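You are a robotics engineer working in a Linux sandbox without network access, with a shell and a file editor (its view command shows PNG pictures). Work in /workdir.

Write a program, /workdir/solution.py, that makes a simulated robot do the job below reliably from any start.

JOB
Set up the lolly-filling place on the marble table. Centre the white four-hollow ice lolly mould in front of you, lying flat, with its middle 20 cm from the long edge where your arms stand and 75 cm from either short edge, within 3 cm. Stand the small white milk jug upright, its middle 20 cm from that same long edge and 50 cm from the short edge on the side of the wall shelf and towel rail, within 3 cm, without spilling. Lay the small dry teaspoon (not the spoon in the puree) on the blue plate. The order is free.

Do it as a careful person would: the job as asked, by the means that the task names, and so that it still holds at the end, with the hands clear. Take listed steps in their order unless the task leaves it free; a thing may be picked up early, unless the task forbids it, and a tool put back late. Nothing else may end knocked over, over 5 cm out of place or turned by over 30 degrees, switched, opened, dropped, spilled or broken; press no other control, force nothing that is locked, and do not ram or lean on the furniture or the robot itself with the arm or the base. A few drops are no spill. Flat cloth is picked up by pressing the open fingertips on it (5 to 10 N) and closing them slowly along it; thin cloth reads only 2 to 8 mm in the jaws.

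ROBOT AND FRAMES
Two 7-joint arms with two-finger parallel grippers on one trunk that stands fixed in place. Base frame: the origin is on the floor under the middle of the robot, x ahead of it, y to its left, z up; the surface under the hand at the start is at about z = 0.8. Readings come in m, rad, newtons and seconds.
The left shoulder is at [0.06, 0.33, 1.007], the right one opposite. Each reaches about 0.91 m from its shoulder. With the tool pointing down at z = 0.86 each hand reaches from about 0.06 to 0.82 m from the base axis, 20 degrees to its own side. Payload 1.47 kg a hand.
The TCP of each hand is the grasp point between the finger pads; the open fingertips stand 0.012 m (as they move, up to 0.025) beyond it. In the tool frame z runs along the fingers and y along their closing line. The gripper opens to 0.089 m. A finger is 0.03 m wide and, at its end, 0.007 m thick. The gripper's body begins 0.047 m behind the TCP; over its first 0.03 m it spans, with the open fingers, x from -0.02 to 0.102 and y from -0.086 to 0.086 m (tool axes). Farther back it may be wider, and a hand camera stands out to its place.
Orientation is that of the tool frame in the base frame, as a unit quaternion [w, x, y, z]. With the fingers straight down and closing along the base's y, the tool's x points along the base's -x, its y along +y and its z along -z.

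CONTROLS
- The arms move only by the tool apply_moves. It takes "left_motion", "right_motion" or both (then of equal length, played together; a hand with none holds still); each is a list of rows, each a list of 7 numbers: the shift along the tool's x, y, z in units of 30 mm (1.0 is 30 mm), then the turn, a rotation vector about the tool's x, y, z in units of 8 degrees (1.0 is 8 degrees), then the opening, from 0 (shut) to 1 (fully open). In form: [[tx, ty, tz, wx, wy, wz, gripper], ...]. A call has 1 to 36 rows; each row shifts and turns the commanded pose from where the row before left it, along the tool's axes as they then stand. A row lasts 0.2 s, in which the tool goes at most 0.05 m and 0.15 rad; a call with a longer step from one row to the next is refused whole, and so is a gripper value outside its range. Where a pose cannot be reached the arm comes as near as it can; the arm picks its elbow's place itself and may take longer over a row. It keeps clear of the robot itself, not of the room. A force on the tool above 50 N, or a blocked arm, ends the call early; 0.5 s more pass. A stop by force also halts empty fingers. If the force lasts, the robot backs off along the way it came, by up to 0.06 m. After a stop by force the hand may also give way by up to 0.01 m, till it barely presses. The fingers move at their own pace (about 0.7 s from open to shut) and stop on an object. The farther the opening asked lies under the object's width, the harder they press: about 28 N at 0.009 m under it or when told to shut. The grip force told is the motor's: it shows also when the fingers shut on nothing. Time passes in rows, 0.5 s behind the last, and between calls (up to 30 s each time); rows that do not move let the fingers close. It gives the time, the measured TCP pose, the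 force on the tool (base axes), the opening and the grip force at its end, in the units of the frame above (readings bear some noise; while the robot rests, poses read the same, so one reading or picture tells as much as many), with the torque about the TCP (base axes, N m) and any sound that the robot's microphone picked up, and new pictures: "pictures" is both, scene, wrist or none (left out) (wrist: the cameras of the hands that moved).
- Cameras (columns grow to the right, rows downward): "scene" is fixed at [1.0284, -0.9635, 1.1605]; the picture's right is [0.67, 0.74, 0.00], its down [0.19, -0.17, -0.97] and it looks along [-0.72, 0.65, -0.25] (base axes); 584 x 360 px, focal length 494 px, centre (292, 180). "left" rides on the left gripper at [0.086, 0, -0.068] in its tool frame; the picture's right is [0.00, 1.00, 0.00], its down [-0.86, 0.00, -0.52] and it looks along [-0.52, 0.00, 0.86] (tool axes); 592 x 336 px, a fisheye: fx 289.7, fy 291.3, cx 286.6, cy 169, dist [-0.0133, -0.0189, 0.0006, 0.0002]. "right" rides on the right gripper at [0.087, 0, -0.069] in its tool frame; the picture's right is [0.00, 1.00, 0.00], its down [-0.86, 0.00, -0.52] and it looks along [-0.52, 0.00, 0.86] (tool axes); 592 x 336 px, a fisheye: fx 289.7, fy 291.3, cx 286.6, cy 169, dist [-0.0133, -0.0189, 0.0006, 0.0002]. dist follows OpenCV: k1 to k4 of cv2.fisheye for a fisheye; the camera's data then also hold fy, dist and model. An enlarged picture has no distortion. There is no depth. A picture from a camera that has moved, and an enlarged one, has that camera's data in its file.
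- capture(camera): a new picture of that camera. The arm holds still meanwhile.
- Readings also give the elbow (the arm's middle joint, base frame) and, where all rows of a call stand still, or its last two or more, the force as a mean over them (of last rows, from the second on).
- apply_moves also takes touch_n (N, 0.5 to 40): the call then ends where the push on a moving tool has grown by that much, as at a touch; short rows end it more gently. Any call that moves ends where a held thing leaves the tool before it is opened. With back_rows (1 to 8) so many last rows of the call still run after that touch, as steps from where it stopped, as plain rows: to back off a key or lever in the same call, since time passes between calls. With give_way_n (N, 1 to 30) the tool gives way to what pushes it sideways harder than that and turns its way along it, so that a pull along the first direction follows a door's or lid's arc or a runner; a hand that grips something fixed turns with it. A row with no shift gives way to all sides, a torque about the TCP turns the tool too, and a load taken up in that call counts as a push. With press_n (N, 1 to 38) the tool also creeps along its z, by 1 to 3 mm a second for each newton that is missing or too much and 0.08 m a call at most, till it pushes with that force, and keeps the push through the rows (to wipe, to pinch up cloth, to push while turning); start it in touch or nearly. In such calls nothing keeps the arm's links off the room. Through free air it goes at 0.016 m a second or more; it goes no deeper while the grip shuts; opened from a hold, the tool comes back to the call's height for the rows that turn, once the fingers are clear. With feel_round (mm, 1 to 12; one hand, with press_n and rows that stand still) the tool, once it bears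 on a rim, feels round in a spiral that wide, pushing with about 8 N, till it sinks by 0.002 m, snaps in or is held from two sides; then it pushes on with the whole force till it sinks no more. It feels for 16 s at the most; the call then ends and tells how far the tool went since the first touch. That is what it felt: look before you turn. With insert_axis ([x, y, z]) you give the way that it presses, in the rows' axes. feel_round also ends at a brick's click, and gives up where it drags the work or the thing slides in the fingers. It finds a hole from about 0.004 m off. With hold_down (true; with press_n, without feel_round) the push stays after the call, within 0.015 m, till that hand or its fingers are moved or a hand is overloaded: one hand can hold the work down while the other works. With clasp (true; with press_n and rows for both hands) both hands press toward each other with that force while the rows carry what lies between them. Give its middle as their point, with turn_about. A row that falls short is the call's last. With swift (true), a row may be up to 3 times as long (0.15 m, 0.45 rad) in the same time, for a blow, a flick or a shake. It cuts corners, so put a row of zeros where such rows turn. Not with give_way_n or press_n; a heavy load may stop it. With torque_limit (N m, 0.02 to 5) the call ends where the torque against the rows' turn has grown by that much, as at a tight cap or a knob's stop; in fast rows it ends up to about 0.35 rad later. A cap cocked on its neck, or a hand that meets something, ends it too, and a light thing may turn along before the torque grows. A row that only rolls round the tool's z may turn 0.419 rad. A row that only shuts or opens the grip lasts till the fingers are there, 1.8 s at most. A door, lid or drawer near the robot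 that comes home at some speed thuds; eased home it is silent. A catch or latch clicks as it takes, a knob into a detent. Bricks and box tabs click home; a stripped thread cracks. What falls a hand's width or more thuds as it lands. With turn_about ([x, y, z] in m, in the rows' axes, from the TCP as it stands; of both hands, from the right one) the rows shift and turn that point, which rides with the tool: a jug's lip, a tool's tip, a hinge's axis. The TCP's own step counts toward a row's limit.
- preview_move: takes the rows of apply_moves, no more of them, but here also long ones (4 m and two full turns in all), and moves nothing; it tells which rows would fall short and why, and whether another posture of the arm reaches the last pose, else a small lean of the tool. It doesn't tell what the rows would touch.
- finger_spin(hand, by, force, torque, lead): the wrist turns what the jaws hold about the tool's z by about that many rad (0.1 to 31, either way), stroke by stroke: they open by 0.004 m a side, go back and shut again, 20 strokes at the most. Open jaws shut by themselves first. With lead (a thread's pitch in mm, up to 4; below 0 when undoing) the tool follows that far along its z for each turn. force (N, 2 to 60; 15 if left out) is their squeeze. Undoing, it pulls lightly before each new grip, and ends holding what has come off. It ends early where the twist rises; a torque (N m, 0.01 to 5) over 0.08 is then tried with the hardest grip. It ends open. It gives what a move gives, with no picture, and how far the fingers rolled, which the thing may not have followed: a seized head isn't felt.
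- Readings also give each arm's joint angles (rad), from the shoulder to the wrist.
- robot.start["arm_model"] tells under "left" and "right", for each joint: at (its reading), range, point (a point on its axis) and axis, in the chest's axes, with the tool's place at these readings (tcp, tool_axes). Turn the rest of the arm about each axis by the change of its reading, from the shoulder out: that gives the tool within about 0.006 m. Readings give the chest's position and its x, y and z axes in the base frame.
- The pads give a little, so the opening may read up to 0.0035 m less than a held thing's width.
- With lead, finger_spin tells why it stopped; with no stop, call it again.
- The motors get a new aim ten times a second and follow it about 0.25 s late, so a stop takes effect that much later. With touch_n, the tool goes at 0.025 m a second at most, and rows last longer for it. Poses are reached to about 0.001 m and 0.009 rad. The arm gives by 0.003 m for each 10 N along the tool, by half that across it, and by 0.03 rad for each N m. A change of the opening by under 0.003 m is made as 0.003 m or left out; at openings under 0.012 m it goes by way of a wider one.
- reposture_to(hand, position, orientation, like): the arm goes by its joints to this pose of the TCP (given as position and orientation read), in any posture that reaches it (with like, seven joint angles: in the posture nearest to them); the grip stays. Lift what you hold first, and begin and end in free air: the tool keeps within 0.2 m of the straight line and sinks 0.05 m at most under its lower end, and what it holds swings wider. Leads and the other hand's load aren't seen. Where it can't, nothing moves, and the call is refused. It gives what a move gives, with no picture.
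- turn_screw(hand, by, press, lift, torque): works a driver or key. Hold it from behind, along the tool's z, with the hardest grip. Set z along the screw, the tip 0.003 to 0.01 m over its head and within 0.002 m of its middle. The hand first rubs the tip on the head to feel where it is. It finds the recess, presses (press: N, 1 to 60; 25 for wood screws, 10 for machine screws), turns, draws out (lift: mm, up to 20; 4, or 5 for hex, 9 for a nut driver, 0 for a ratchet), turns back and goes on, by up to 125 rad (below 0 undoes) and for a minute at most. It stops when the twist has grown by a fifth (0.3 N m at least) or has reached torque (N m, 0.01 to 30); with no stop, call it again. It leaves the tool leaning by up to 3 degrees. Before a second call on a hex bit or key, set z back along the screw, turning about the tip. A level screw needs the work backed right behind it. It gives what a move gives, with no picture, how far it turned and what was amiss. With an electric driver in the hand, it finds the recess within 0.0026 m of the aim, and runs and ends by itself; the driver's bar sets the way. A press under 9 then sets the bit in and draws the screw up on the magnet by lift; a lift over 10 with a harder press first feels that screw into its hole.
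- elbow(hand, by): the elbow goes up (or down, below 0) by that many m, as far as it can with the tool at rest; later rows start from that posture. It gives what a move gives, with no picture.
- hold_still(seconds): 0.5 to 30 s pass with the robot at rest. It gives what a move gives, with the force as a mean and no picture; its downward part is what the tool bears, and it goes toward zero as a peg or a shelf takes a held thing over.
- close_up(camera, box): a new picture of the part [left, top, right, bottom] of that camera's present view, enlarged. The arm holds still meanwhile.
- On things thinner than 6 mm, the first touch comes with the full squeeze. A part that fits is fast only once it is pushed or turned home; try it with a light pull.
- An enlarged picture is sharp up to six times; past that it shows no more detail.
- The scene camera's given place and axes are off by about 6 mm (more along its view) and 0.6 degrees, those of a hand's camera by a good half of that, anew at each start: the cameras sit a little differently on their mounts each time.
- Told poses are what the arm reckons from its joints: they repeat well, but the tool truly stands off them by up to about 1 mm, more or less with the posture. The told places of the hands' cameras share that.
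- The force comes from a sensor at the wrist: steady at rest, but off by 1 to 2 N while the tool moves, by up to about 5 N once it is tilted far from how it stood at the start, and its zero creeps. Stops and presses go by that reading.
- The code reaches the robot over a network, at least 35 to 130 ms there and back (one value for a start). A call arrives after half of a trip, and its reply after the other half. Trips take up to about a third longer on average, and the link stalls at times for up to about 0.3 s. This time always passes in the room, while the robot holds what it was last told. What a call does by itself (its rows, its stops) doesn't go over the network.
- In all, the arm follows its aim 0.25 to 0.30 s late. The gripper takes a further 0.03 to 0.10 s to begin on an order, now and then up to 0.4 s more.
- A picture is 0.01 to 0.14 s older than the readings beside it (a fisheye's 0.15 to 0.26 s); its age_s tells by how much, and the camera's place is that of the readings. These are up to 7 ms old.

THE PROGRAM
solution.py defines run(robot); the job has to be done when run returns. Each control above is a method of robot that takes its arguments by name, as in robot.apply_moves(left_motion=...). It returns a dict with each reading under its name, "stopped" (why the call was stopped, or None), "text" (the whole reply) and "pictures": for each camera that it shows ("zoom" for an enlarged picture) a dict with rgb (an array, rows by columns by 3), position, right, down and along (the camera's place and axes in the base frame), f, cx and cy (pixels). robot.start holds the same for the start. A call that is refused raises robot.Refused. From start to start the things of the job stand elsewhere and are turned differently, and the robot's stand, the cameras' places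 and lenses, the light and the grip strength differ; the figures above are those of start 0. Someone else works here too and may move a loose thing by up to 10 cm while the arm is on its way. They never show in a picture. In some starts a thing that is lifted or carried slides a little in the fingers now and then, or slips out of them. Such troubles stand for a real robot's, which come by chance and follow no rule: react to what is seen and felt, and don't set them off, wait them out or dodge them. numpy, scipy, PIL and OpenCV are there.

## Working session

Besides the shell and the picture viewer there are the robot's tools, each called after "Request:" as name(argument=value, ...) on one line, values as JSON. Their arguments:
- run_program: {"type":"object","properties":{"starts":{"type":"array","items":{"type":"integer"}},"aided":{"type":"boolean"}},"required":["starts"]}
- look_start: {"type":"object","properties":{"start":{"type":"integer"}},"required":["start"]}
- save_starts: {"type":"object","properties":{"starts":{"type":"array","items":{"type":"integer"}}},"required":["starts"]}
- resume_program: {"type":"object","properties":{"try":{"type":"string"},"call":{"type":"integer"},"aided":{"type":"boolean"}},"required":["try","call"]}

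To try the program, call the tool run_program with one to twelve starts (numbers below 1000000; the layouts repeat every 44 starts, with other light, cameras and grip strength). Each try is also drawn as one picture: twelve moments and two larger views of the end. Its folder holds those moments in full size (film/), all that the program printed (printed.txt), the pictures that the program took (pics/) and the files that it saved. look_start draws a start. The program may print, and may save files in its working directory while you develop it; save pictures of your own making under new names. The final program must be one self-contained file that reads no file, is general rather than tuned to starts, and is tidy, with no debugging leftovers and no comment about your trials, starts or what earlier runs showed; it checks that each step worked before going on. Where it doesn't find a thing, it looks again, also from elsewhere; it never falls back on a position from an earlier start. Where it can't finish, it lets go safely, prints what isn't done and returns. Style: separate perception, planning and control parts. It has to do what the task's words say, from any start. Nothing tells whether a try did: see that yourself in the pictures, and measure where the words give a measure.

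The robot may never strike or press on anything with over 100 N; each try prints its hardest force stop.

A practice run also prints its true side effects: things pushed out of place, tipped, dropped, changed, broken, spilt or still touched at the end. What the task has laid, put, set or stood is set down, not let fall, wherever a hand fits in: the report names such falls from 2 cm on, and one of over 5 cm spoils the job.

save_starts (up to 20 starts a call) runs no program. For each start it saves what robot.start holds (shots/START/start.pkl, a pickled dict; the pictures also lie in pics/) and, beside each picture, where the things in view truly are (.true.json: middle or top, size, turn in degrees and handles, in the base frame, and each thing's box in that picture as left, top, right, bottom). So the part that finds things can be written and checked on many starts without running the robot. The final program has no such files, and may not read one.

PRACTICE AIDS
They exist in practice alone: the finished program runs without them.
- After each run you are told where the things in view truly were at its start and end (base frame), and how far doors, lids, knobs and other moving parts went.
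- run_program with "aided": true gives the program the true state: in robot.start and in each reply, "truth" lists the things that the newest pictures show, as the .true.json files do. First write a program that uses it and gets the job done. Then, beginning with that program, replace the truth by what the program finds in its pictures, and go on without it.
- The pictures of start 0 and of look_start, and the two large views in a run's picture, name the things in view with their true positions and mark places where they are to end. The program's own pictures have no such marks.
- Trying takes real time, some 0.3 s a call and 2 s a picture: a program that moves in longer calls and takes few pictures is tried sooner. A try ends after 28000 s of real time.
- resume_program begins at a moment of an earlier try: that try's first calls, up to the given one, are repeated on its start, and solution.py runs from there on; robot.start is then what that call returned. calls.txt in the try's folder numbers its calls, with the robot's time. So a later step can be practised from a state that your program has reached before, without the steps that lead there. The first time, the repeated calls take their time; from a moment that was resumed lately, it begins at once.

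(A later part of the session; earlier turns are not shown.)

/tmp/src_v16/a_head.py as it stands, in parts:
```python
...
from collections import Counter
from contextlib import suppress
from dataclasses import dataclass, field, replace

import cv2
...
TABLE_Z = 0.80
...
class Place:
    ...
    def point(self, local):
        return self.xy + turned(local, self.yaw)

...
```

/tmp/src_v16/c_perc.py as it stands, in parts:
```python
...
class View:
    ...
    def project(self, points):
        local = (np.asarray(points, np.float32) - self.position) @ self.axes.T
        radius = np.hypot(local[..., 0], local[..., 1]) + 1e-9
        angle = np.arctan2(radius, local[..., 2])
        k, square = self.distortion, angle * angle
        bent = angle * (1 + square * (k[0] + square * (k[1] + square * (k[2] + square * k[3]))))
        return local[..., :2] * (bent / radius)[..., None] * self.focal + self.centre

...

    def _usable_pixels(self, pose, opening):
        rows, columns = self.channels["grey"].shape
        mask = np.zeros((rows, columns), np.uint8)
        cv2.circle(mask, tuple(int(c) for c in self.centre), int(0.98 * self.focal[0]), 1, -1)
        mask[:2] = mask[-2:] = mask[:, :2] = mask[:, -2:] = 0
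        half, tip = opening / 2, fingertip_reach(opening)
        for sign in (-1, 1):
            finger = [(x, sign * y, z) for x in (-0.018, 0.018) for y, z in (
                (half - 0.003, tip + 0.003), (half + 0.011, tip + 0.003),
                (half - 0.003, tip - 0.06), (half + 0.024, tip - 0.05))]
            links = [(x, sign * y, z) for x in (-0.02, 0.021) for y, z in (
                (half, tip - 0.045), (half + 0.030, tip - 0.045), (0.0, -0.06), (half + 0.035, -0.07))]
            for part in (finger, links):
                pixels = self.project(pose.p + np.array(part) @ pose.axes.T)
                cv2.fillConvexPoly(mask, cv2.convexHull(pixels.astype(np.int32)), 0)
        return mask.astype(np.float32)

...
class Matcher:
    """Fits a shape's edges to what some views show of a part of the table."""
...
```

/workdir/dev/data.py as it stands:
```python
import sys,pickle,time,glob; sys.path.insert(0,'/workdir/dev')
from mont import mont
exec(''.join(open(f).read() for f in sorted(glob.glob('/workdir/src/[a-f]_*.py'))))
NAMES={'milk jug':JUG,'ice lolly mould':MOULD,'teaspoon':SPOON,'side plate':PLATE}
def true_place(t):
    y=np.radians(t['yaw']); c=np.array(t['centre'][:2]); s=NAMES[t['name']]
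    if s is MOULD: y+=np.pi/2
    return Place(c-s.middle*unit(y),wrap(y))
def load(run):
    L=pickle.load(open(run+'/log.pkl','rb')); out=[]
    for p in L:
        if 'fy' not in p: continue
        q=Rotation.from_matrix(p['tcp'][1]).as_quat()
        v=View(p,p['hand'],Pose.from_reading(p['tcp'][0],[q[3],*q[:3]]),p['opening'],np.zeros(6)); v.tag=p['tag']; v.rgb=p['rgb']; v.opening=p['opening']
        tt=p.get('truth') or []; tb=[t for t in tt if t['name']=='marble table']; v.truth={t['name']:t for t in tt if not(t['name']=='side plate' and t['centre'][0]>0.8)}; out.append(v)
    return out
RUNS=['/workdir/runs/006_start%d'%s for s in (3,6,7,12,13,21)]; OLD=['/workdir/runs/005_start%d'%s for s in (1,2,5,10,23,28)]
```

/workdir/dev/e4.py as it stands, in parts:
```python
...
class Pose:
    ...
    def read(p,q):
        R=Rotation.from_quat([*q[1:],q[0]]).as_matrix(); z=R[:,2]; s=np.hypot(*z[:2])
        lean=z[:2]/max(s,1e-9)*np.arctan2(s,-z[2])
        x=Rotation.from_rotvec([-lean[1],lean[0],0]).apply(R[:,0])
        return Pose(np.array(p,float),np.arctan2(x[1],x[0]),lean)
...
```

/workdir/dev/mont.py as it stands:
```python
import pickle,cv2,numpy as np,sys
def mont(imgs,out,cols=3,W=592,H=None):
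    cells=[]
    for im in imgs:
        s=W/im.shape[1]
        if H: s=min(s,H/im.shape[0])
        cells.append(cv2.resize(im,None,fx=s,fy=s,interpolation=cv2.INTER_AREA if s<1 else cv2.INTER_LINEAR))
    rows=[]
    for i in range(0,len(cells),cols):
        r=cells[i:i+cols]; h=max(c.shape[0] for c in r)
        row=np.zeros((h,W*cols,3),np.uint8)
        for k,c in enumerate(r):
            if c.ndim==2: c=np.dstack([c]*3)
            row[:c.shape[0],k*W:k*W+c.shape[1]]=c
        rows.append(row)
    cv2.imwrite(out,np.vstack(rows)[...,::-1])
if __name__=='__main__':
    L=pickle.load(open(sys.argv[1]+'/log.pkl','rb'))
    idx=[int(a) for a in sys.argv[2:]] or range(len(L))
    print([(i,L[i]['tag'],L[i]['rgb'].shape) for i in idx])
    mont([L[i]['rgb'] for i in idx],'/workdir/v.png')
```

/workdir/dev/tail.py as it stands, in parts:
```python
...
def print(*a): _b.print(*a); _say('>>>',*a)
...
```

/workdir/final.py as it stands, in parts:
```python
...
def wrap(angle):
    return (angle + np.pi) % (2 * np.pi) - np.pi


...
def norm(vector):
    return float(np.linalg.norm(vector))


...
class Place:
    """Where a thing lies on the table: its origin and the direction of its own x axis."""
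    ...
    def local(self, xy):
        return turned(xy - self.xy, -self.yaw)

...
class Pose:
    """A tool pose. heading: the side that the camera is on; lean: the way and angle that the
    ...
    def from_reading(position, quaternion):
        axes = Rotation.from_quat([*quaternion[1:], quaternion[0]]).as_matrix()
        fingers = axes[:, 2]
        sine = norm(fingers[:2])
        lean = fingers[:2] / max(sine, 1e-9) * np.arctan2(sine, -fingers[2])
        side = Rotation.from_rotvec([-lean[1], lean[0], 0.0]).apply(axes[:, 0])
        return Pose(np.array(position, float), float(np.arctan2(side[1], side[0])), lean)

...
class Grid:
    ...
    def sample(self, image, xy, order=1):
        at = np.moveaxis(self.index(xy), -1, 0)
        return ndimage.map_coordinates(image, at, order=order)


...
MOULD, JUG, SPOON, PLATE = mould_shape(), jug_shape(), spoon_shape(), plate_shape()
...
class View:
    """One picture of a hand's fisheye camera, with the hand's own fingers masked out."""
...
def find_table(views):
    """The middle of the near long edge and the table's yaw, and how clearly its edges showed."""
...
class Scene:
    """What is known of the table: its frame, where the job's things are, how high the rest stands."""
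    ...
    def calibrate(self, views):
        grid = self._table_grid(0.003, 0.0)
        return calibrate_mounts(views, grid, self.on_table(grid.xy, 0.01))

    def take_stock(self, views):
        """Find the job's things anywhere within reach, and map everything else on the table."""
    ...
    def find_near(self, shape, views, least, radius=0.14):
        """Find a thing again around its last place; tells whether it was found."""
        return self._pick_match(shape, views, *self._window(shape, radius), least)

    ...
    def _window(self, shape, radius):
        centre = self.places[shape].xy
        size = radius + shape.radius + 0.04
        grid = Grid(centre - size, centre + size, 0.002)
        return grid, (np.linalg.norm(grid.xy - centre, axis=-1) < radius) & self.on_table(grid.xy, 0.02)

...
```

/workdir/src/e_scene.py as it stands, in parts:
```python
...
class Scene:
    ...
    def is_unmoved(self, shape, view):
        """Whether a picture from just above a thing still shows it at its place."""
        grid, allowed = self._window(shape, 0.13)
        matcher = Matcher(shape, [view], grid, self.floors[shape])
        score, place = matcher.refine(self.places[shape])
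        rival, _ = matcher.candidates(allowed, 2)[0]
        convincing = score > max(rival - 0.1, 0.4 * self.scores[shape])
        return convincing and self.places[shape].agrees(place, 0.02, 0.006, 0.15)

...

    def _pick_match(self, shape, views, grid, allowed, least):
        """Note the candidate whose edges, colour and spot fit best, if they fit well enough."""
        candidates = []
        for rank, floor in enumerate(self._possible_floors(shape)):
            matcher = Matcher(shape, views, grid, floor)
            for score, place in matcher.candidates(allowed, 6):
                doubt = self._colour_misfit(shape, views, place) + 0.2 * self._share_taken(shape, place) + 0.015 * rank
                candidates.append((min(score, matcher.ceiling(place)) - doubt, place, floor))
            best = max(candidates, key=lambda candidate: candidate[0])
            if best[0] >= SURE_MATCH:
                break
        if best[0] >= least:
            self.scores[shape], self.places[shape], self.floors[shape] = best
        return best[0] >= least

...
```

```bash
cd /workdir; sed -n 318,345p runs/020_start52/trace.txt | cut -c1-240; echo ......; sed -n 345,365p runs/020_start52/trace.txt | cut -c1-240; echo; echo ==== 62; cat runs/020_start62/printed.txt; grep -n DROP runs/020_start62/trace.txt; tail -60 runs/020_start62/trace.txt | cut -c1-200
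```

```text
left to [0.422  0.3185 0.965 ] v 0.2 t None err [-0.0002 -0.0001 -0.0001]  [0.0, -0.9, -0.1] 0.0221 q7 0.738 elb 1.2909 408.9 
  look 62 left
    cand [(0.75, [0.413, 0.313], 28), (0.42, [0.453, 0.399], -22), (0.42, [0.466, 0.392], -29)]
  match teaspoon 1 True (0.75, array([0.4132, 0.3125]), 28, 0.007)
>>> DROP at [0.0847 0.0704] 0.11 radial 89 lift 0.033
left to [0.4202 0.3163 0.905 ] v 0.08 t None err [ 0.0004 -0.0001 -0.0005]  [-0.1, -0.4, -0.5] 0.0221 q7 0.749 elb 1.297 411.3 
  look 63 left
    cand [(0.69, [0.413, 0.311], 28), (0.48, [0.382, 0.292], -147)]
  unmoved True
left to [0.4202 0.3163 0.865 ] v 0.025 t 4.0 err [ 0.0004 -0.0004  0.0011]  [-0.3, -0.8, 0.0] 0.0221 q7 0.731 elb 1.2999 414.5 
  look 64 left
    cand [(0.69, [0.414, 0.313], 30), (0.43, [0.504, 0.274], 65)]
  unmoved True
left to [0.4206 0.3159 0.82  ] v 0.008 t 3.0 err [-0.0002 -0.0002  0.0115] stopped in row 23 (left hand): the force on the tool changed [0.3, -0.3, 0.0] 0.0221 q7 0.688 elb 1.302 420.1 
left to [0.4204 0.3157 0.8325] v 0.01 t None err [-0.0002 -0.0001  0.    ]  [0.2, -0.7, -0.1] 0.0221 q7 0.691 elb 1.302 420.9 
grip 0.0 0.0064 [0.1, -0.4, -0.1]
left to [0.4203 0.3156 0.858 ] v 0.03 t None err [0.     0.0008 0.0003]  [-0.2, -0.4, -0.2] 0.0064 q7 0.73 elb 1.3 425.1 
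left to [0.3314 0.2383 0.858 ] v 0.1 t None err [ 0.0001 -0.0006 -0.0001]  [-0.2, -0.4, -0.5] 0.0064 q7 -0.222 elb 1.271 428.7 
grip 0.022 0.0221 [-0.2, -0.2, -0.4]
left to [0.3316 0.2378 0.965 ] v 0.08 t None err [ 0.0002  0.0002 -0.0001]  [-0.3, -0.6, -0.5] 0.0221 q7 -0.229 elb 1.248 433.1 
  look 65 left
    cand [(0.58, [0.327, 0.256], -64), (0.4, [0.318, 0.273], -74), (0.39, [0.432, 0.219], 0)]
  match teaspoon 1 True (0.58, array([0.3268, 0.2565]), -64, 0.0)
== end of go
>>>   truth ([0.322, 0.247, 0.807], -53.0) belief (array([0.3268, 0.2565]), -64, np.float64(0.58), 0.0)
PLAN teaspoon ('left', 0.0, (-0.012, 0), array([0., 0.]), 'floor', 0.02, 0.74, True, 1.51, array([0.4151, 0.3104]), -64, np.float64(0.03000000000000002))
left to [0.3216 0.2673 0.965 ] v 0.2 t None err [ 0.0009 -0.0001 -0.0001]  [-0.2, -0.3, -0.1] 0.0221 q7 -0.435 elb 1.225 435.9 
  look 66 left
......
  look 66 left
    cand [(0.54, [0.329, 0.256], -64), (0.47, [0.351, 0.233], -47), (0.44, [0.319, 0.274], -76)]
  match teaspoon 1 True (0.54, array([0.3285, 0.2558]), -64, 0.0)
left to [0.3233 0.2666 0.905 ] v 0.08 t None err [-0.0001  0.0004  0.0002]  [-0.1, -0.5, -0.1] 0.0221 q7 -0.417 elb 1.2349 438.3 
  look 67 left
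    cand [(0.53, [0.327, 0.257], -64), (0.46, [0.351, 0.232], -48)]
  unmoved True
left to [0.3233 0.2666 0.865 ] v 0.025 t 4.0 err [-0.0005  0.      0.    ]  [0.0, -0.5, 0.0] 0.0221 q7 -0.405 elb 1.248 441.6 
  look 68 left
    cand [(0.56, [0.327, 0.261], -68), (0.49, [0.351, 0.237], -48)]
  unmoved True
left to [0.3228 0.2666 0.82  ] v 0.008 t 3.0 err [0.0009 0.0003 0.0203] stopped in row 17 (left hand): the force on the tool changed [0.0, -0.4, 0.0] 0.0221 q7 -0.394 elb 1.2581 445.9 
left to [0.3237 0.2669 0.8413] v 0.01 t None err [-0.0011 -0.0004  0.0001]  [-0.2, -0.5, -0.6] 0.0221 q7 -0.393 elb 1.2571 446.7 
grip 0.0 0.0076 [1.8, -2.0, 1.8]
left to [0.3241 0.2664 0.855 ] v 0.03 t None err [-0.0007  0.0003 -0.0007]  [0.1, -0.3, -0.3] 0.0064 q7 -0.389 elb 1.251 450.3 
left to [0.41   0.3212 0.855 ] v 0.1 t None err [-0.0003 -0.0002 -0.0003]  [-1.6, -1.3, 0.5] 0.006 q7 -0.649 elb 1.277 452.7 
  look 69 left
    cand [(0.53, [0.492, 0.368], -179), (0.53, [0.492, 0.368], -179), (0.53, [0.492, 0.368], -24)]
  match plate 1 True (0.53, array([0.4915, 0.3677]), -179, 0.0)
left to [0.4861 0.3783 0.8547] v 0.06 t None err [-0.0106 -0.0075  0.    ] stopped in row 9 (left hand): the held thing left the tool;  [0.1, -0.8, -0.4] 0.0 q7 -0.895 elb 1.285 455.2 
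>>> teaspoon: it slipped out of the fingers

==== 62
DROP at [0.0131 0.0878] 0.089 radial 82 lift 0.03
  truth ([0.373, 0.284, 0.819], -34.0) belief (array([0.3691, 0.2853]), -34, np.float64(0.64), 0.007)
episode 0 done True goes 2
DROP at [0.096  0.0295] 0.1 radial 81 lift 0.033
teaspoon: not made out from above, looking from other sides
  truth ([0.267, 0.346, 0.807], -72.0) belief (array([0.2819, 0.3485]), -86, np.float64(0.42), 0.0)
teaspoon: not made out from above, looking from other sides
teaspoon: it does not show where it was
teaspoon: not made out from above, looking from other sides
teaspoon: not made out from above, looking from other sides
teaspoon: it does not show where it was
teaspoon: not made out from above, looking from other sides
episode 1 done True goes 7
DROP at [0.0834 0.0801] 0.116 radial 106 lift 0.033
  truth ([0.285, 0.314, 0.807], -43.0) belief (array([0.2976, 0.3239]), -61, np.float64(0.54), 0.0)
teaspoon: not made out from above, looking from other sides
episode 2 done False goes 9
40:>>> DROP at [0.0131 0.0878] 0.089 radial 82 lift 0.03
101:>>> DROP at [0.096  0.0295] 0.1 radial 81 lift 0.033
293:>>> DROP at [0.0834 0.0801] 0.116 radial 106 lift 0.033
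  match teaspoon 1 True (0.53, array([0.2821, 0.3152]), -43, 0.007)
PLAN teaspoon ('left', 0.0, (0.008, 0), array([0., 0.]), 'floor', 0.02, 1.63, True, 2.55, array([0.3792, 0.3801]), -43, np.float64(0.03000000000000002))
left to [0.2879 0.3097 0.965 ] v 0.2 t None err [0.0003 0.0001 0.    ]  [-0.2, -0.4, 0.5] 0.0221 q7 0.133 elb 1.12 376.8 
  look 65 left
    cand [(0.57, [0.291, 0.438], -121), (0.54, [0.299, 0.323], -61), (0.5, [0.289, 0.338], 125)]
  match teaspoon 1 True (0.54, array([0.2989, 0.3231]), -61, 0.0)
PLAN teaspoon ('left', 0.0, (0.008, 0), array([0., 0.]), 'floor', 0.02, 0.45, True, 1.22, array([0.3792, 0.3801]), -61, np.float64(0.03000000000000002))
left to [0.3027 0.3161 0.965 ] v 0.2 t None err [-0.0003 -0.0002 -0.0003]  [-0.2, -0.8, 0.3] 0.0221 q7 -0.15 elb 1.1078 379.9 
  look 66 left
    cand [(0.49, [0.298, 0.325], -63), (0.46, [0.289, 0.341], -73), (0.43, [0.276, 0.32], -45)]
    cand [(0.5, [0.299, 0.325], -62), (0.48, [0.283, 0.315], -43), (0.44, [0.288, 0.343], -73)]
    cand [(0.5, [0.298, 0.325], -64), (0.45, [0.29, 0.341], -73), (0.45, [0.28, 0.31], -39)]
  match teaspoon 1 False (0.54, array([0.2989, 0.3231]), -61, 0.0)
>>> teaspoon: not made out from above, looking from other sides
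left to [0.2989 0.3231 1.03  ] v 0.2 t None err [-0.0001 -0.0007  0.0001]  [-0.1, -0.9, 0.3] 0.0888 q7 -0.38 elb 1.1121 382.7 
  look 67 left
left to [0.2989 0.3231 1.03  ] v 0.2 t None err [0.0002 0.0006 0.0006]  [-0.2, -0.8, 0.5] 0.0888 q7 0.639 elb 1.1799 386.2 
  look 68 left
left to [0.2989 0.3231 1.03  ] v 0.2 t None err [ 0.      0.0004 -0.0005]  [-0.3, -0.8, 0.2] 0.0888 q7 1.658 elb 1.22 389.6 
  look 69 left
    cand [(0.46, [0.282, 0.317], -43), (0.42, [0.294, 0.331], -65), (0.41, [0.286, 0.418], -117)]
    cand [(0.52, [0.282, 0.315], -44), (0.43, [0.296, 0.324], -61), (0.42, [0.289, 0.432], -122)]
  match teaspoon 3 True (0.5, array([0.2821, 0.3154]), -44, 0.0)
PLAN teaspoon ('left', 0.0, (0.008, 0), array([0., 0.]), 'floor', 0.02, 1.63, True, 2.55, array([0.3792, 0.3801]), -44, np.float64(0.03000000000000002))
left to [0.2879 0.3098 0.965 ] v 0.2 t None err [ 0.0004 -0.0003  0.0008]  [-0.1, -0.7, 0.4] 0.0223 q7 0.091 elb 1.1269 395.9 
  look 70 left
    cand [(0.55, [0.299, 0.324], -61), (0.54, [0.292, 0.439], -121), (0.5, [0.281, 0.316], -43)]
  match teaspoon 1 True (0.55, array([0.2987, 0.3242]), -61, 0.0)
PLAN teaspoon ('left', 0.0, (0.008, 0), array([0., 0.]), 'floor', 0.02, 0.45, True, 1.22, array([0.3792, 0.3801]), -61, np.float64(0.03000000000000002))
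left to [0.3025 0.3172 0.965 ] v 0.2 t None err [-0.      0.0008 -0.0001]  [-0.2, -0.6, 0.5] 0.0223 q7 -0.188 elb 1.116 399.1 
  look 71 left
    cand [(0.51, [0.282, 0.315], -44), (0.5, [0.297, 0.326], -64), (0.45, [0.299, 0.325], 139)]
  match teaspoon 1 True (0.51, array([0.282 , 0.3146]), -44, 0.007)
PLAN teaspoon ('left', 0.0, (0.008, 0), array([0., 0.]), 'floor', 0.02, 1.63, True, 2.55, array([0.3792, 0.3801]), -44, np.float64(0.03000000000000002))
left to [0.2878 0.3091 0.965 ] v 0.2 t None err [-0.0001 -0.0003 -0.0001]  [0.2, -0.5, 0.2] 0.0223 q7 0.096 elb 1.129 402.2 
  look 72 left
    cand [(0.56, [0.298, 0.324], -62), (0.55, [0.291, 0.438], -121), (0.5, [0.291, 0.337], -63)]
  match teaspoon 1 True (0.56, array([0.2983, 0.3241]), -62, 0.0)
PLAN teaspoon ('left', 0.0, (0.008, 0), array([0., 0.]), 'floor', 0.02, 0.45, True, 1.22, array([0.3792, 0.3801]), -62, np.float64(0.03000000000000002))
left to [0.3021 0.317  0.965 ] v 0.2 t None err [ 0.0003 -0.0001 -0.0009]  [-0.4, -0.7, 0.3] 0.0223 q7 -0.188 elb 1.117 405.4 
  look 73 left
    cand [(0.51, [0.281, 0.315], -43), (0.48, [0.297, 0.326], -63), (0.43, [0.3, 0.324], 139)]
  match teaspoon 1 True (0.51, array([0.2814, 0.3154]), -43, 0.007)
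PLAN teaspoon ('left', 0.0, (0.008, 0), array([0., 0.]), 'floor', 0.02, 1.63, True, 2.55, array([0.3792, 0.3801]), -43, np.float64(0.03000000000000002))
left to [0.2873 0.3099 0.965 ] v 0.2 t None err [ 0.0002 -0.0002  0.0006]  [0.0, -0.7, 0.5] 0.0223 q7 0.098 elb 1.129 408.6 
  look 74 left
    cand [(0.55, [0.299, 0.324], -61), (0.55, [0.291, 0.439], -120), (0.5, [0.29, 0.337], 125)]
  match teaspoon 1 True (0.55, array([0.2986, 0.3243]), -61, 0.0)
PLAN teaspoon ('left', 0.0, (0.008, 0), array([0., 0.]), 'floor', 0.02, 0.45, True, 1.22, array([0.3792, 0.3801]), -61, np.float64(0.03000000000000002))
left to [0.3024 0.3173 0.965 ] v 0.2 t None err [-0.0005  0.0001 -0.0003]  [0.1, -0.7, 0.5] 0.0223 q7 -0.197 elb 1.116 411.8 
  look 75 left
    cand [(0.52, [0.283, 0.315], -44), (0.46, [0.295, 0.332], -67), (0.42, [0.285, 0.35], -76)]
  match teaspoon 1 True (0.52, array([0.2829, 0.3146]), -44, 0.007)
PLAN teaspoon ('left', 0.0, (0.008, 0), array([0., 0.]), 'floor', 0.02, 1.63, True, 2.55, array([0.3792, 0.3801]), -44, np.float64(0.03000000000000002))
left to [0.2887 0.3091 0.965 ] v 0.2 t None err [-0.0002 -0.0003 -0.0003]  [0.1, -0.6, 0.4] 0.0223 q7 0.094 elb 1.1289 415.0 
  look 76 left
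    cand [(0.56, [0.291, 0.439], -120), (0.54, [0.299, 0.324], -62), (0.47, [0.281, 0.35], -74)]
  match teaspoon 1 True (0.54, array([0.2987, 0.324 ]), -62, 0.0)
>>> episode 2 done False goes 9
left to [0.33 0.58 1.1 ] v 0.2 t None err [0.0002 0.0006 0.0007]  [-0.2, -0.7, 0.1] 0.0888 q7 0.639 elb 1.212 419.0 
```

```bash
cd /workdir; cat dev/show.py dev/pics.py; sed -n 1,5p runs/020_start52/calls.txt; grep -n -E "43[0-9]\.[0-9]|42[0-9]\.[0-9]" runs/020_start52/calls.txt | head -30
```

```text
import sys,glob,os,cv2,numpy as np
sys.path.insert(0,'/workdir/dev'); from mont import mont
ims=[]
for a in sys.argv[1:]:
    run,ns=a.split(':'); 
    fs=[f for f in sorted(glob.glob(f'/workdir/runs/{run}/pics/*.png')) if not os.path.basename(f).startswith('000')]
    # map look number -> picture (dev captures for the truth are not looks)
    order=[]
    for l in open(f'/workdir/runs/{run}/trace.txt'):
        if l.startswith('  look'): order.append(int(l.split()[1]))
        if l.startswith('>>>   truth'): order.append(None)
    for n in ns.split(','):
        im=cv2.imread(fs[order.index(int(n))])[...,::-1].copy(); cv2.putText(im,f'{run} {n}',(70,20),0,0.5,(255,0,0)); ims.append(im)
mont(ims,'/workdir/v.png',2,800)
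exec(open('/workdir/dev/data.py').read())
import json,os,re
np.set_printoptions(suppress=True,precision=4)
def load_pics(run):
    out=[]; op={}; opens=[]
    if os.path.exists(run+'/trace.txt'):
        for l in open(run+'/trace.txt'):
            m=re.match(r'(left|right) to .*\] ([\d.]+) q7',l)
            if m: op[m[1]]=float(m[2])
            m=re.match(r'  look \d+ (\w+)',l)
            if m: opens.append(op[m[1]])
    for k,f in enumerate([f for f in sorted(glob.glob(run+'/pics/*.json')) if not os.path.basename(f).startswith('000')]):
        p=json.load(open(f)); p['rgb']=cv2.imread(f[:-4]+'png')[...,::-1].copy(); side='left' if 'left' in f else 'right'
        C=np.array([p[k] for k in ('right','down','along')]).T; T=np.array([[0,1,0],[-0.857,0,-0.515],[-0.515,0,0.857]]).T
        R=Rotation.from_matrix(C@np.linalg.inv(T)); q=R.as_quat()
        v=View(p,side,Pose.from_reading(np.array(p['position'])-R.apply([0.0865,0,-0.0685]),[q[3],*q[:3]]),opens[k] if k<len(opens) else 0.089,np.zeros(6)); v.rgb=p['rgb']; out.append(v)
    return out
1 7.2 s apply_moves
2 12.4 s apply_moves
3 17.6 s apply_moves
4 17.6 s capture
5 22.3 s apply_moves
192:192 420.1 s apply_moves
193:193 420.9 s apply_moves
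194:194 422.9 s apply_moves
195:195 425.1 s apply_moves
196:196 428.7 s apply_moves
197:197 430.5 s apply_moves
198:198 433.1 s apply_moves
199:199 433.1 s capture
200:200 433.5 s capture
201:201 435.9 s apply_moves
202:202 436.0 s capture
203:203 438.3 s apply_moves
204:204 438.4 s capture
```

```bash
cd /workdir; python3 dev/show.py 020_start52:65,66,68 020_start62:65,71,67
```

```text
(no output)
```

View /workdir/v.png

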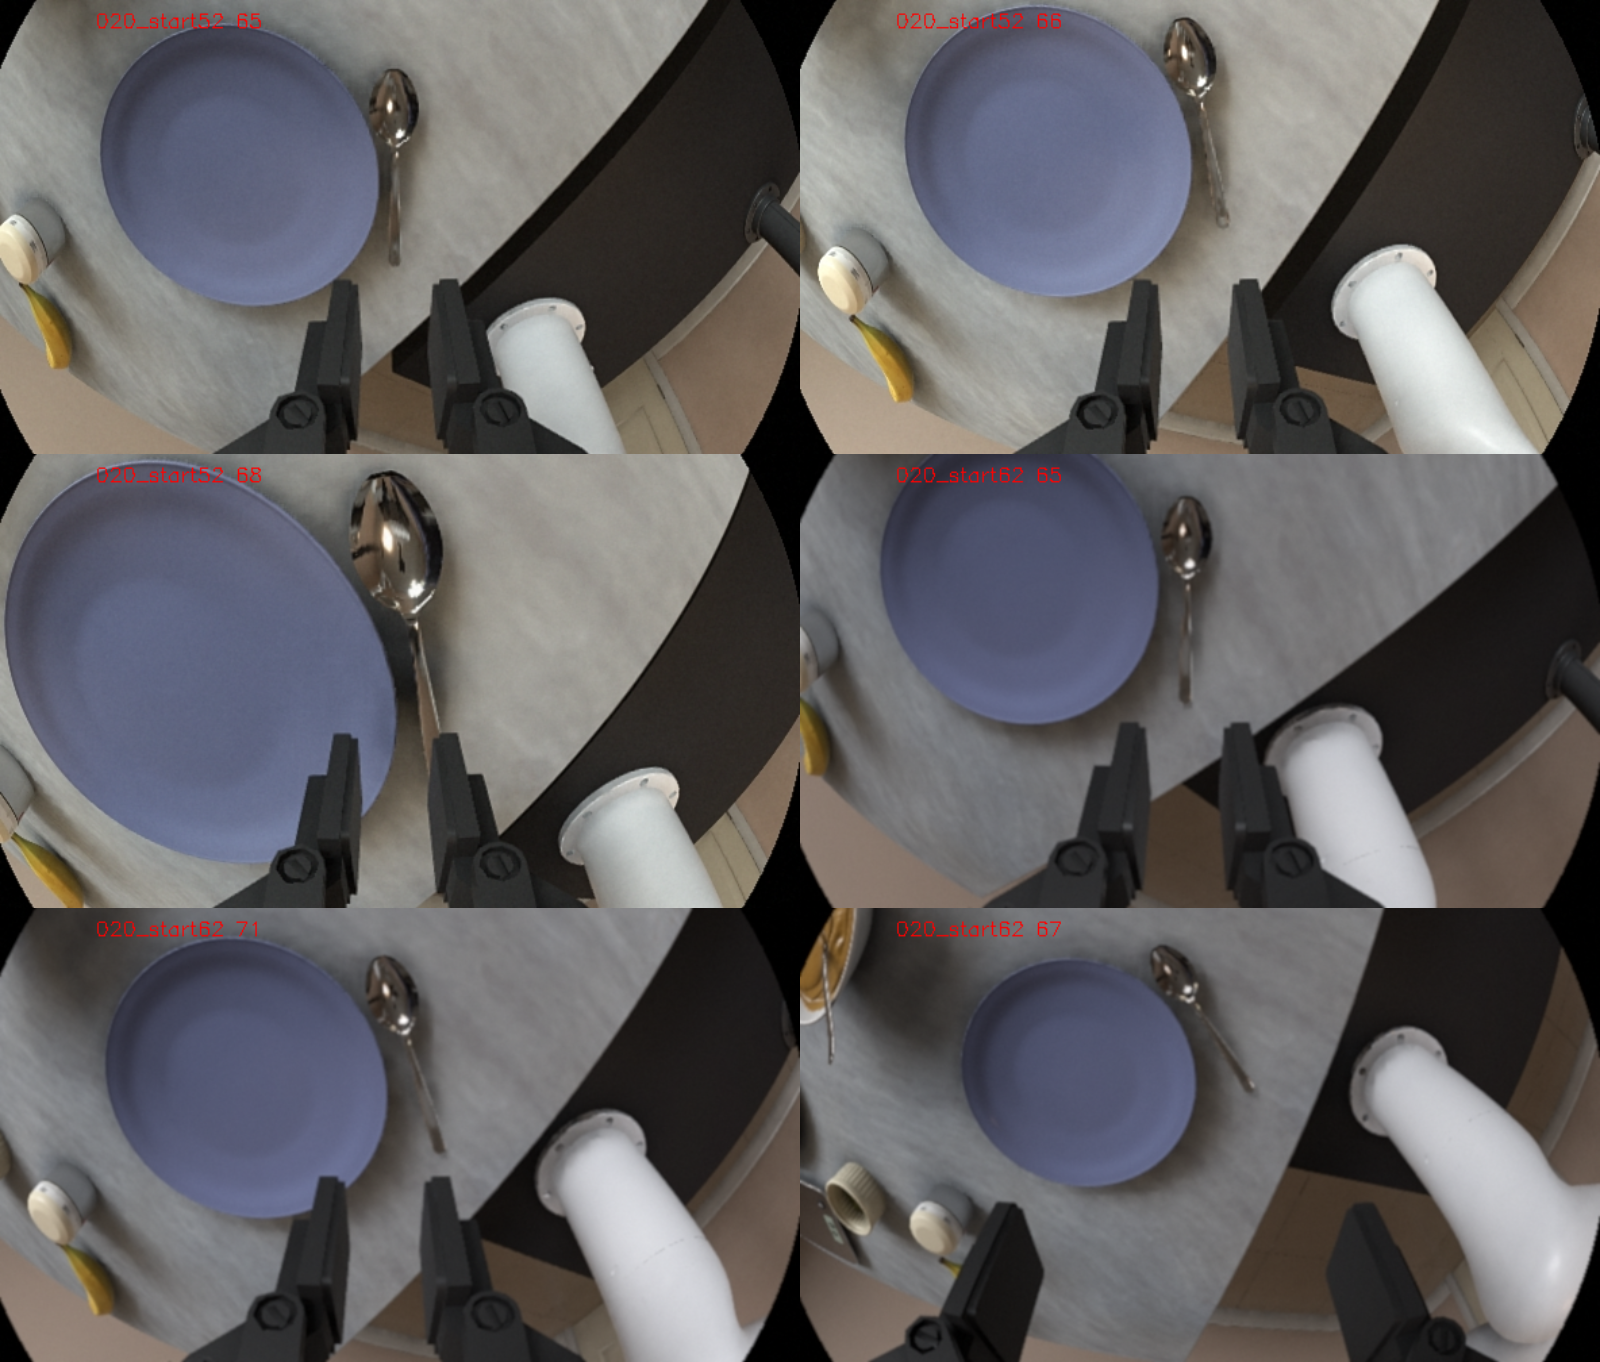

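```bash
cd /workdir; cat dev/t20.py; cat dev/data.py | head -30; grep -c "truth" runs/01[5-9]*/trace.txt runs/020*/trace.txt
```

```text
exec(open('/workdir/dev/pics.py').read())
import sys
old=Scene._pick_match
def pm(s,shape,views,grid,allowed,least):
    if shape is SPOON:
        A=Matcher(shape,views,grid,0.0); c=[]
        for sc,p in A.candidates(allowed,6):
            h=s.grid.sample(s.clutter,p.point(shape.footprint),0)
            c.append((round(float(min(sc,A.ceiling(p))-s._colour_misfit(shape,views,p)-.2*s._share_taken(shape,p)),2),round(float((h>0.014).mean()),2),round(float((h>0.009).mean()),2),np.round(s.table.local(p.xy),2).tolist()))
        print(run,sorted(c,reverse=True)[:4],flush=True); return False
    return old(s,shape,views,grid,allowed,least)
Scene._pick_match=pm
for run in sys.argv[1:]:
    V=load_pics(run)[:12]; T,c=find_table(V); Scene(T).calibrate(V); S=Scene(find_table(V)[0]); S.take_stock(V)
import sys,pickle,time,glob; sys.path.insert(0,'/workdir/dev')
from mont import mont
exec(''.join(open(f).read() for f in sorted(glob.glob('/workdir/src/[a-f]_*.py'))))
NAMES={'milk jug':JUG,'ice lolly mould':MOULD,'teaspoon':SPOON,'side plate':PLATE}
def true_place(t):
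    y=np.radians(t['yaw']); c=np.array(t['centre'][:2]); s=NAMES[t['name']]
    if s is MOULD: y+=np.pi/2
    return Place(c-s.middle*unit(y),wrap(y))
def load(run):
    L=pickle.load(open(run+'/log.pkl','rb')); out=[]
    for p in L:
        if 'fy' not in p: continue
        q=Rotation.from_matrix(p['tcp'][1]).as_quat()
        v=View(p,p['hand'],Pose.from_reading(p['tcp'][0],[q[3],*q[:3]]),p['opening'],np.zeros(6)); v.tag=p['tag']; v.rgb=p['rgb']; v.opening=p['opening']
        tt=p.get('truth') or []; tb=[t for t in tt if t['name']=='marble table']; v.truth={t['name']:t for t in tt if not(t['name']=='side plate' and t['centre'][0]>0.8)}; out.append(v)
    return out
RUNS=['/workdir/runs/006_start%d'%s for s in (3,6,7,12,13,21)]; OLD=['/workdir/runs/005_start%d'%s for s in (1,2,5,10,23,28)]
runs/015_start49/trace.txt:0
runs/015_start50/trace.txt:0
runs/015_start57/trace.txt:0
runs/015_start67/trace.txt:0
runs/015_start89/trace.txt:0
runs/015_start98/trace.txt:0
runs/016_start98/trace.txt:0
runs/017_start44/trace.txt:4
runs/017_start51/trace.txt:4
runs/017_start58/trace.txt:4
runs/017_start60/trace.txt:4
runs/018_start58/trace.txt:0
runs/019_start51/trace.txt:0
runs/020_start47/trace.txt:4
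runs/020_start52/trace.txt:4
runs/020_start56/trace.txt:4
runs/020_start62/trace.txt:3
runs/020_start68/trace.txt:2
runs/020_start70/trace.txt:4
```

```bash
cd /workdir; cat > dev/t21.py <<'EOF'
exec(open('/workdir/dev/pics.py').read())
import sys
tot=[]
for run in sys.argv[1:]:
    L=open(run+'/trace.txt').read().split('\n')
    order=[]; info={}; op={}; plate=None; cases=[]; cur=None; since=[]
    for l in L:
        m=re.match(r'(left|right) to \[(.*?)\].*\] ([\d.]+) q7',l)
        if m: op[m[1]]=float(m[3]); z=float(m[2].split()[2])
        m=re.match(r'  match plate \d+ True \([\d.]+, array\(\[(.*?)\]',l)
        if m: plate=np.array(eval(m[1]))
        if l.startswith('grip') or ' v 0.008 ' in l: cur=None; since=[]
        m=re.match(r'  look (\d+) (\w+)',l)
        if m:
            order.append(op[m[2]]); since.append((len(order)-1,z))
            if cur: cur['looks'].append((len(order)-1,z))
        m=re.match(r'>>>   truth \((\[.*?\]), (.*?)\)',l)
        if m:
            order.append(0.022); cur=dict(t=eval(m[1]),yaw=float(m[2]),plate=plate,looks=list(since)); cases.append(cur)
    fs=[f for f in sorted(glob.glob(run+'/pics/*.json')) if not os.path.basename(f).startswith('000')]
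    def view(k,mounts=None):
        f=fs[k]; p=json.load(open(f)); p['rgb']=cv2.imread(f[:-4]+'png')[...,::-1].copy(); side='left' if 'left' in f else 'right'
        C=np.array([p[k] for k in ('right','down','along')]).T; T=np.array([[0,1,0],[-0.857,0,-0.515],[-0.515,0,0.857]]).T
        R=Rotation.from_matrix(C@np.linalg.inv(T)); q=R.as_quat()
        return View(p,side,Pose.from_reading(np.array(p['position'])-R.apply([0.0865,0,-0.0685]),[q[3],*q[:3]]),order[k],mounts[side] if mounts else np.zeros(6))
    cf=run+'/t21.pkl'
    if not os.path.exists(cf):
        V=[view(k) for k in range(12)]; T,c=find_table(V); M=Scene(T).calibrate(V); S=Scene(find_table(V)[0]); S.take_stock(V)
        pickle.dump((M,(S.table.xy,S.table.yaw),S.clutter,{s.name:(p.xy,p.yaw) for s,p in S.places.items()}),open(cf,'wb'))
    M,T,cl,pl=pickle.load(open(cf,'rb')); S=Scene(Place(*T)); S.clutter=cl
    S.places={s:Place(*pl[s.name]) for s in (PLATE,MOULD,JUG,SPOON)}
    for c in cases:
        S.places[PLATE]=Place(c['plate'],0.0); tp=Place(np.array(c['t'][:2]),np.radians(c['yaw']))
        out=[]
        for k,z in [l for l in c['looks'] if 0.94<l[1]<1.035][:7]:
            S.places[SPOON]=tp; S.find_near(SPOON,[view(k,M)],-1); p=S.places[SPOON]; x,y=tp.local(p.xy); a=np.degrees(wrap(p.yaw-tp.yaw))
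            bad=abs(x)>.012 or abs(y)>.007 or abs(a)>7; tot.append((bad,S.scores[SPOON]))
            out.append(f"{S.scores[SPOON]:.2f}"+(f"!({1000*x:.0f},{1000*y:.0f},{a:.0f})" if bad else ''))
        print(run[-11:],'d',round(norm(tp.xy-c['plate']),3),'z',c['t'][2],' '.join(out),flush=True)
tot=np.array(tot); b=tot[:,0]>0
print('n',len(tot),'bad',b.sum(),'bad sure',(b&(tot[:,1]>=.5)).sum(),'good sure',(~b&(tot[:,1]>=.5)).sum())
EOF
(python3 dev/t21.py runs/017_* > /tmp/a.txt 2>&1 &  python3 dev/t21.py runs/020_* > /tmp/b.txt 2>&1; wait); cat /tmp/a.txt /tmp/b.txt
```

```text
017_start44 d 0.05 z 0.819 0.65 0.67
017_start44 d 0.104 z 0.818 0.74 0.69
017_start44 d 0.076 z 0.82 0.71 0.74
017_start44 d 0.068 z 0.821 0.56 0.61
017_start51 d 0.097 z 0.82 0.59 0.59
017_start51 d 0.109 z 0.818 0.58 0.59
017_start51 d 0.098 z 0.819 0.65 0.44 0.66 0.66 0.50
017_start51 d 0.115 z 0.807 0.46 0.44 0.47 0.43 0.46 0.45 0.46
017_start58 d 0.628 z 0.807 0.68!(-53,33,2) 0.43 0.73 0.67 0.73 0.78
017_start58 d 0.094 z 0.819 0.68 0.65
017_start58 d 0.085 z 0.82 0.68 0.55
017_start58 d 0.102 z 0.807 0.51 0.51 0.53 0.47 0.51
017_start60 d 0.372 z 0.807 0.71!(9,96,-6) 0.71!(8,97,-6) 0.73 0.62
017_start60 d 0.066 z 0.821 0.65 0.62
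017_start60 d 0.093 z 0.82 0.52 0.52 0.57 0.54 0.62 0.54 0.55
017_start60 d 0.134 z 0.807 0.74 0.73
n 54 bad 3 bad sure 3 good sure 40
020_start47 d 0.306 z 0.805 0.58 0.57
020_start47 d 0.001 z 0.811 0.77 0.77 0.76
020_start47 d 0.163 z 0.808 0.56 0.60
020_start47 d 0.0 z 0.811 0.77 0.79
020_start52 d 0.086 z 0.82 0.67 0.62
020_start52 d 0.101 z 0.807 0.60 0.62
020_start52 d 0.113 z 0.807 0.58!(-3,9,-11) 0.53!(-4,11,-11)
020_start52 d 0.003 z 0.813 0.73 0.73
020_start56 d 0.545 z 0.807 0.76!(-7,-75,-8) 0.75!(-9,-76,-8) 0.68 0.77
020_start56 d 0.107 z 0.807 0.61 0.56
020_start56 d 0.114 z 0.807 0.52 0.48 0.51 0.50 0.58
020_start56 d 0.002 z 0.813 0.71 0.70
020_start62 d 0.096 z 0.819 0.63 0.58!(-15,-1,-1)
020_start62 d 0.117 z 0.807 0.45 0.44!(2,14,-16) 0.45!(3,14,-13) 0.50 0.50 0.42!(64,43,38) 0.45!(1,13,-12)
020_start62 d 0.115 z 0.807 0.51!(1,16,-19) 0.51 0.52!(4,16,-18) 0.51 0.55 0.46!(1,12,-14) 0.56
020_start68 d 0.356 z 0.807 0.69 0.71
020_start68 d 0.101 z 0.818 0.51 0.55!(-15,-2,-3) 0.56 0.54!(-13,-2,-2) 0.55 0.56!(-14,-2,-2) 0.52
020_start70 d 0.096 z 0.819 0.50 0.60
020_start70 d 0.109 z 0.807 0.58 0.61
020_start70 d 0.114 z 0.807 0.66 0.67
020_start70 d 0.001 z 0.813 0.73 0.74
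n 63 bad 15 bad sure 10 good sure 46
```

```bash
cd /workdir; cp -r src /tmp/src_v20; python3 - <<'EOF'
import re
def sub(f,a,b,n=1):
    s=open(f).read(); assert s.count(a)>=1,(f,a); open(f,'w').write(s.replace(a,b,n))
sub('src/a_head.py','from contextlib import suppress\n','from contextlib import suppress\nfrom copy import copy\n')
sub('src/c_perc.py','''    def _usable_pixels(self, pose, opening):''','''    def without(self, outline, height):
        """A copy of the view that is blind along a closed outline."""
        pixels = self.project(np.c_[outline, np.full(len(outline), TABLE_Z + height)])
        view = copy(self)
        view.usable = cv2.polylines(self.usable.copy(), [np.rint(pixels).astype(np.int32)], True, 0, 2)
        return view

    def _usable_pixels(self, pose, opening):''')
sub('src/e_scene.py','''        matcher = Matcher(shape, [view], grid, self.floors[shape])
''','''        matcher = self._matcher(shape, [view], grid, self.floors[shape])
''')
sub('src/e_scene.py','''            matcher = Matcher(shape, views, grid, floor)
''','''            matcher = self._matcher(shape, views, grid, floor)
''')
sub('src/e_scene.py','''    def _pick_match(self,''','''    def _matcher(self, shape, views, grid, floor):
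        """The plate's rim can mimic the teaspoon's handle, so it is left out of the search for that."""
        if shape is SPOON and PLATE in self.places:
            height, rim, *_ = PLATE.edges[0]
            views = [view.without(self.places[PLATE].point(rim), height) for view in views]
        return Matcher(shape, views, grid, floor)

    def _pick_match(self,''')
EOF
(python3 dev/t21.py runs/017_* > /tmp/a.txt 2>&1 &  python3 dev/t21.py runs/020_* > /tmp/b.txt 2>&1; wait); cat /tmp/a.txt /tmp/b.txt
```

```text
017_start44 d 0.05 z 0.819 0.65 0.67
017_start44 d 0.104 z 0.818 0.75 0.68
017_start44 d 0.076 z 0.82 0.70 0.73
017_start44 d 0.068 z 0.821 0.57 0.59
017_start51 d 0.097 z 0.82 0.40 0.48
017_start51 d 0.109 z 0.818 0.57 0.58
017_start51 d 0.098 z 0.819 0.65 0.40 0.66 0.67 0.50
017_start51 d 0.115 z 0.807 0.60 0.47 0.44 0.54 0.54 0.45 0.48
017_start58 d 0.628 z 0.807 0.68!(-53,33,2) 0.43 0.73 0.67 0.73 0.78
017_start58 d 0.094 z 0.819 0.68 0.64
017_start58 d 0.085 z 0.82 0.70 0.55
017_start58 d 0.102 z 0.807 0.40 0.42 0.41 0.33!(-1,10,-4) 0.44!(-3,-5,9)
017_start60 d 0.372 z 0.807 0.71!(9,96,-6) 0.71!(8,97,-6) 0.73 0.62
017_start60 d 0.066 z 0.821 0.56 0.60
017_start60 d 0.093 z 0.82 0.43 0.42!(-8,-5,7) 0.45!(-1,-4,11) 0.40!(159,2,-42) 0.45 0.46!(-6,-5,7) 0.44!(-7,-5,8)
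017_start60 d 0.134 z 0.807 0.77 0.74
n 54 bad 10 bad sure 3 good sure 31
020_start47 d 0.306 z 0.805 0.58 0.57
020_start47 d 0.001 z 0.811 0.73 0.73 0.72
020_start47 d 0.163 z 0.808 0.56 0.61
020_start47 d 0.0 z 0.811 0.73 0.75
020_start52 d 0.086 z 0.82 0.67 0.63
020_start52 d 0.101 z 0.807 0.51 0.53
020_start52 d 0.113 z 0.807 0.48!(-3,6,-8) 0.46
020_start52 d 0.003 z 0.813 0.70 0.68
020_start56 d 0.545 z 0.807 0.76!(-7,-75,-8) 0.75!(-9,-76,-8) 0.68 0.77
020_start56 d 0.107 z 0.807 0.65 0.61
020_start56 d 0.114 z 0.807 0.51 0.44 0.47 0.49 0.57
020_start56 d 0.002 z 0.813 0.69 0.68
020_start62 d 0.096 z 0.819 0.69 0.63
020_start62 d 0.117 z 0.807 0.49 0.48 0.44 0.54 0.50 0.49 0.44
020_start62 d 0.115 z 0.807 0.49 0.53 0.44!(-0,9,-13) 0.50 0.56 0.47 0.58
020_start68 d 0.356 z 0.807 0.69 0.71
020_start68 d 0.101 z 0.818 0.44!(-11,-8,4) 0.51!(-15,-4,-2) 0.48 0.47!(-12,-7,5) 0.48 0.45!(-12,-7,5) 0.48
020_start70 d 0.096 z 0.819 0.39!(0,-10,12) 0.66
020_start70 d 0.109 z 0.807 0.57 0.59
020_start70 d 0.114 z 0.807 0.67 0.67
020_start70 d 0.001 z 0.813 0.69 0.70
n 63 bad 9 bad sure 3 good sure 40
```

```bash
cd /workdir; cp -r src /tmp/src_mask; cp /tmp/src_v20/* src/; python3 - <<'EOF'
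s=open('dev/t21.py').read()
s=s.replace("""            out.append(f"{S.scores[SPOON]:.2f}"+""","""            g,_=S._window(SPOON,0.05); A=Matcher(SPOON,[view(k,M)],g,S.floors[SPOON]); sup=[]
            for x0,x1 in ((-.075,-.045),(-.045,-.015),(-.015,.03)):
                v=[]
                for h,pts,nr,w in SPOON.edges[1:]:
                    m=(pts[:,0]>x0)&(pts[:,0]<x1)&(w>0)
                    if m.any(): v+=list((g.sample(A.fields[h][0],p.point(pts[m]))*np.exp(-2j*(nr[m]+p.yaw))).real)
                sup.append(round(100*np.mean(v)))
            out.append(f"{S.scores[SPOON]:.2f}{sup}"+""")
open('dev/t22.py','w').write(s)
EOF
(python3 dev/t22.py runs/017_* > /tmp/a.txt 2>&1 &  python3 dev/t22.py runs/020_* > /tmp/b.txt 2>&1; wait); cat /tmp/a.txt /tmp/b.txt
```

```text
017_start44 d 0.05 z 0.819 0.65[71, 65, 59] 0.67[72, 69, 59]
017_start44 d 0.104 z 0.818 0.74[68, 83, 70] 0.69[64, 91, 67]
017_start44 d 0.076 z 0.82 0.71[69, 83, 68] 0.74[70, 86, 74]
017_start44 d 0.068 z 0.821 0.56[60, 70, 49] 0.61[64, 76, 56]
017_start51 d 0.097 z 0.82 0.59[20, 31, 44] 0.59[71, 87, 61]
017_start51 d 0.109 z 0.818 0.58[59, 62, 46] 0.59[64, 71, 54]
017_start51 d 0.098 z 0.819 0.65[67, 84, 65] 0.44[58, 94, 74] 0.66[61, 79, 56] 0.66[68, 81, 60] 0.50[75, 85, 61]
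017_start51 d 0.115 z 0.807 0.46[31, 81, 41] 0.44[44, 75, 25] 0.47[58, 81, 28] 0.43[30, 72, 34] 0.46[50, 73, 53] 0.45[47, 72, 30] 0.46[53, 83, 35]
017_start58 d 0.628 z 0.807 0.68[88, 82, 80]!(-53,33,2) 0.43[85, 89, 78] 0.73[72, 91, 79] 0.67[78, 75, 55] 0.73[81, 75, 66] 0.78[89, 85, 79]
017_start58 d 0.094 z 0.819 0.68[71, 75, 66] 0.65[67, 75, 64]
017_start58 d 0.085 z 0.82 0.68[57, 89, 62] 0.55[62, 95, 72]
017_start58 d 0.102 z 0.807 0.51[34, 77, 75] 0.51[41, 76, 60] 0.53[37, 66, 64] 0.47[31, 66, 46] 0.51[49, 80, 57]
017_start60 d 0.372 z 0.807 0.71[84, 93, 73]!(9,96,-6) 0.71[82, 93, 74]!(8,97,-6) 0.73[80, 90, 82] 0.62[41, 75, 55]
017_start60 d 0.066 z 0.821 0.65[73, 81, 68] 0.62[76, 79, 68]
017_start60 d 0.093 z 0.82 0.52[48, 79, 65] 0.52[51, 84, 74] 0.57[60, 75, 79] 0.54[54, 84, 67] 0.62[64, 92, 61] 0.54[54, 83, 80] 0.55[46, 86, 73]
017_start60 d 0.134 z 0.807 0.74[87, 86, 73] 0.73[87, 92, 71]
n 54 bad 3 bad sure 3 good sure 40
020_start47 d 0.306 z 0.805 0.58[79, 95, 79] 0.57[79, 82, 82]
020_start47 d 0.001 z 0.811 0.77[66, 89, 71] 0.77[62, 89, 70] 0.76[64, 84, 72]
020_start47 d 0.163 z 0.808 0.56[2, 66, 66] 0.60[62, 87, 70]
020_start47 d 0.0 z 0.811 0.77[76, 79, 73] 0.79[78, 74, 79]
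020_start52 d 0.086 z 0.82 0.67[86, 88, 71] 0.62[60, 86, 54]
020_start52 d 0.101 z 0.807 0.60[65, 75, 65] 0.62[78, 91, 74]
020_start52 d 0.113 z 0.807 0.58[21, 68, 65]!(-3,9,-11) 0.53[33, 70, 68]!(-4,11,-11)
020_start52 d 0.003 z 0.813 0.73[77, 68, 74] 0.73[76, 69, 67]
020_start56 d 0.545 z 0.807 0.76[76, 97, 82]!(-7,-75,-8) 0.75[75, 97, 81]!(-9,-76,-8) 0.68[86, 92, 75] 0.77[90, 97, 76]
020_start56 d 0.107 z 0.807 0.61[67, 86, 70] 0.56[59, 82, 64]
020_start56 d 0.114 z 0.807 0.52[69, 78, 60] 0.48[68, 75, 62] 0.51[73, 74, 52] 0.50[74, 67, 51] 0.58[77, 73, 50]
020_start56 d 0.002 z 0.813 0.71[56, 75, 69] 0.70[57, 76, 67]
020_start62 d 0.096 z 0.819 0.63[77, 47, 19] 0.58[76, 87, 83]!(-15,-1,-1)
020_start62 d 0.117 z 0.807 0.45[27, 57, 46] 0.44[52, 76, 39]!(2,14,-16) 0.45[47, 64, 53]!(3,14,-13) 0.50[54, 61, 53] 0.50[29, 58, 51] 0.42[47, 63, 53]!(64,43,38) 0.45[43, 72, 51]!(1,13,-12)
020_start62 d 0.115 z 0.807 0.51[42, 74, 69]!(1,16,-19) 0.51[62, 56, 54] 0.52[43, 72, 70]!(4,16,-18) 0.51[35, 60, 45] 0.55[66, 86, 49] 0.46[31, 70, 63]!(1,12,-14) 0.56[60, 71, 60]
020_start68 d 0.356 z 0.807 0.69[0, 73, 68] 0.71[71, 82, 62]
020_start68 d 0.101 z 0.818 0.51[50, 81, 68] 0.55[52, 85, 75]!(-15,-2,-3) 0.56[57, 82, 70] 0.54[55, 81, 73]!(-13,-2,-2) 0.55[52, 77, 68] 0.56[53, 88, 73]!(-14,-2,-2) 0.52[61, 68, 75]
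020_start70 d 0.096 z 0.819 0.50[0, 0, 27] 0.60[56, 90, 60]
020_start70 d 0.109 z 0.807 0.58[53, 86, 75] 0.61[70, 82, 82]
020_start70 d 0.114 z 0.807 0.66[78, 83, 68] 0.67[76, 82, 69]
020_start70 d 0.001 z 0.813 0.73[68, 83, 63] 0.74[73, 85, 61]
n 63 bad 15 bad sure 10 good sure 46
```

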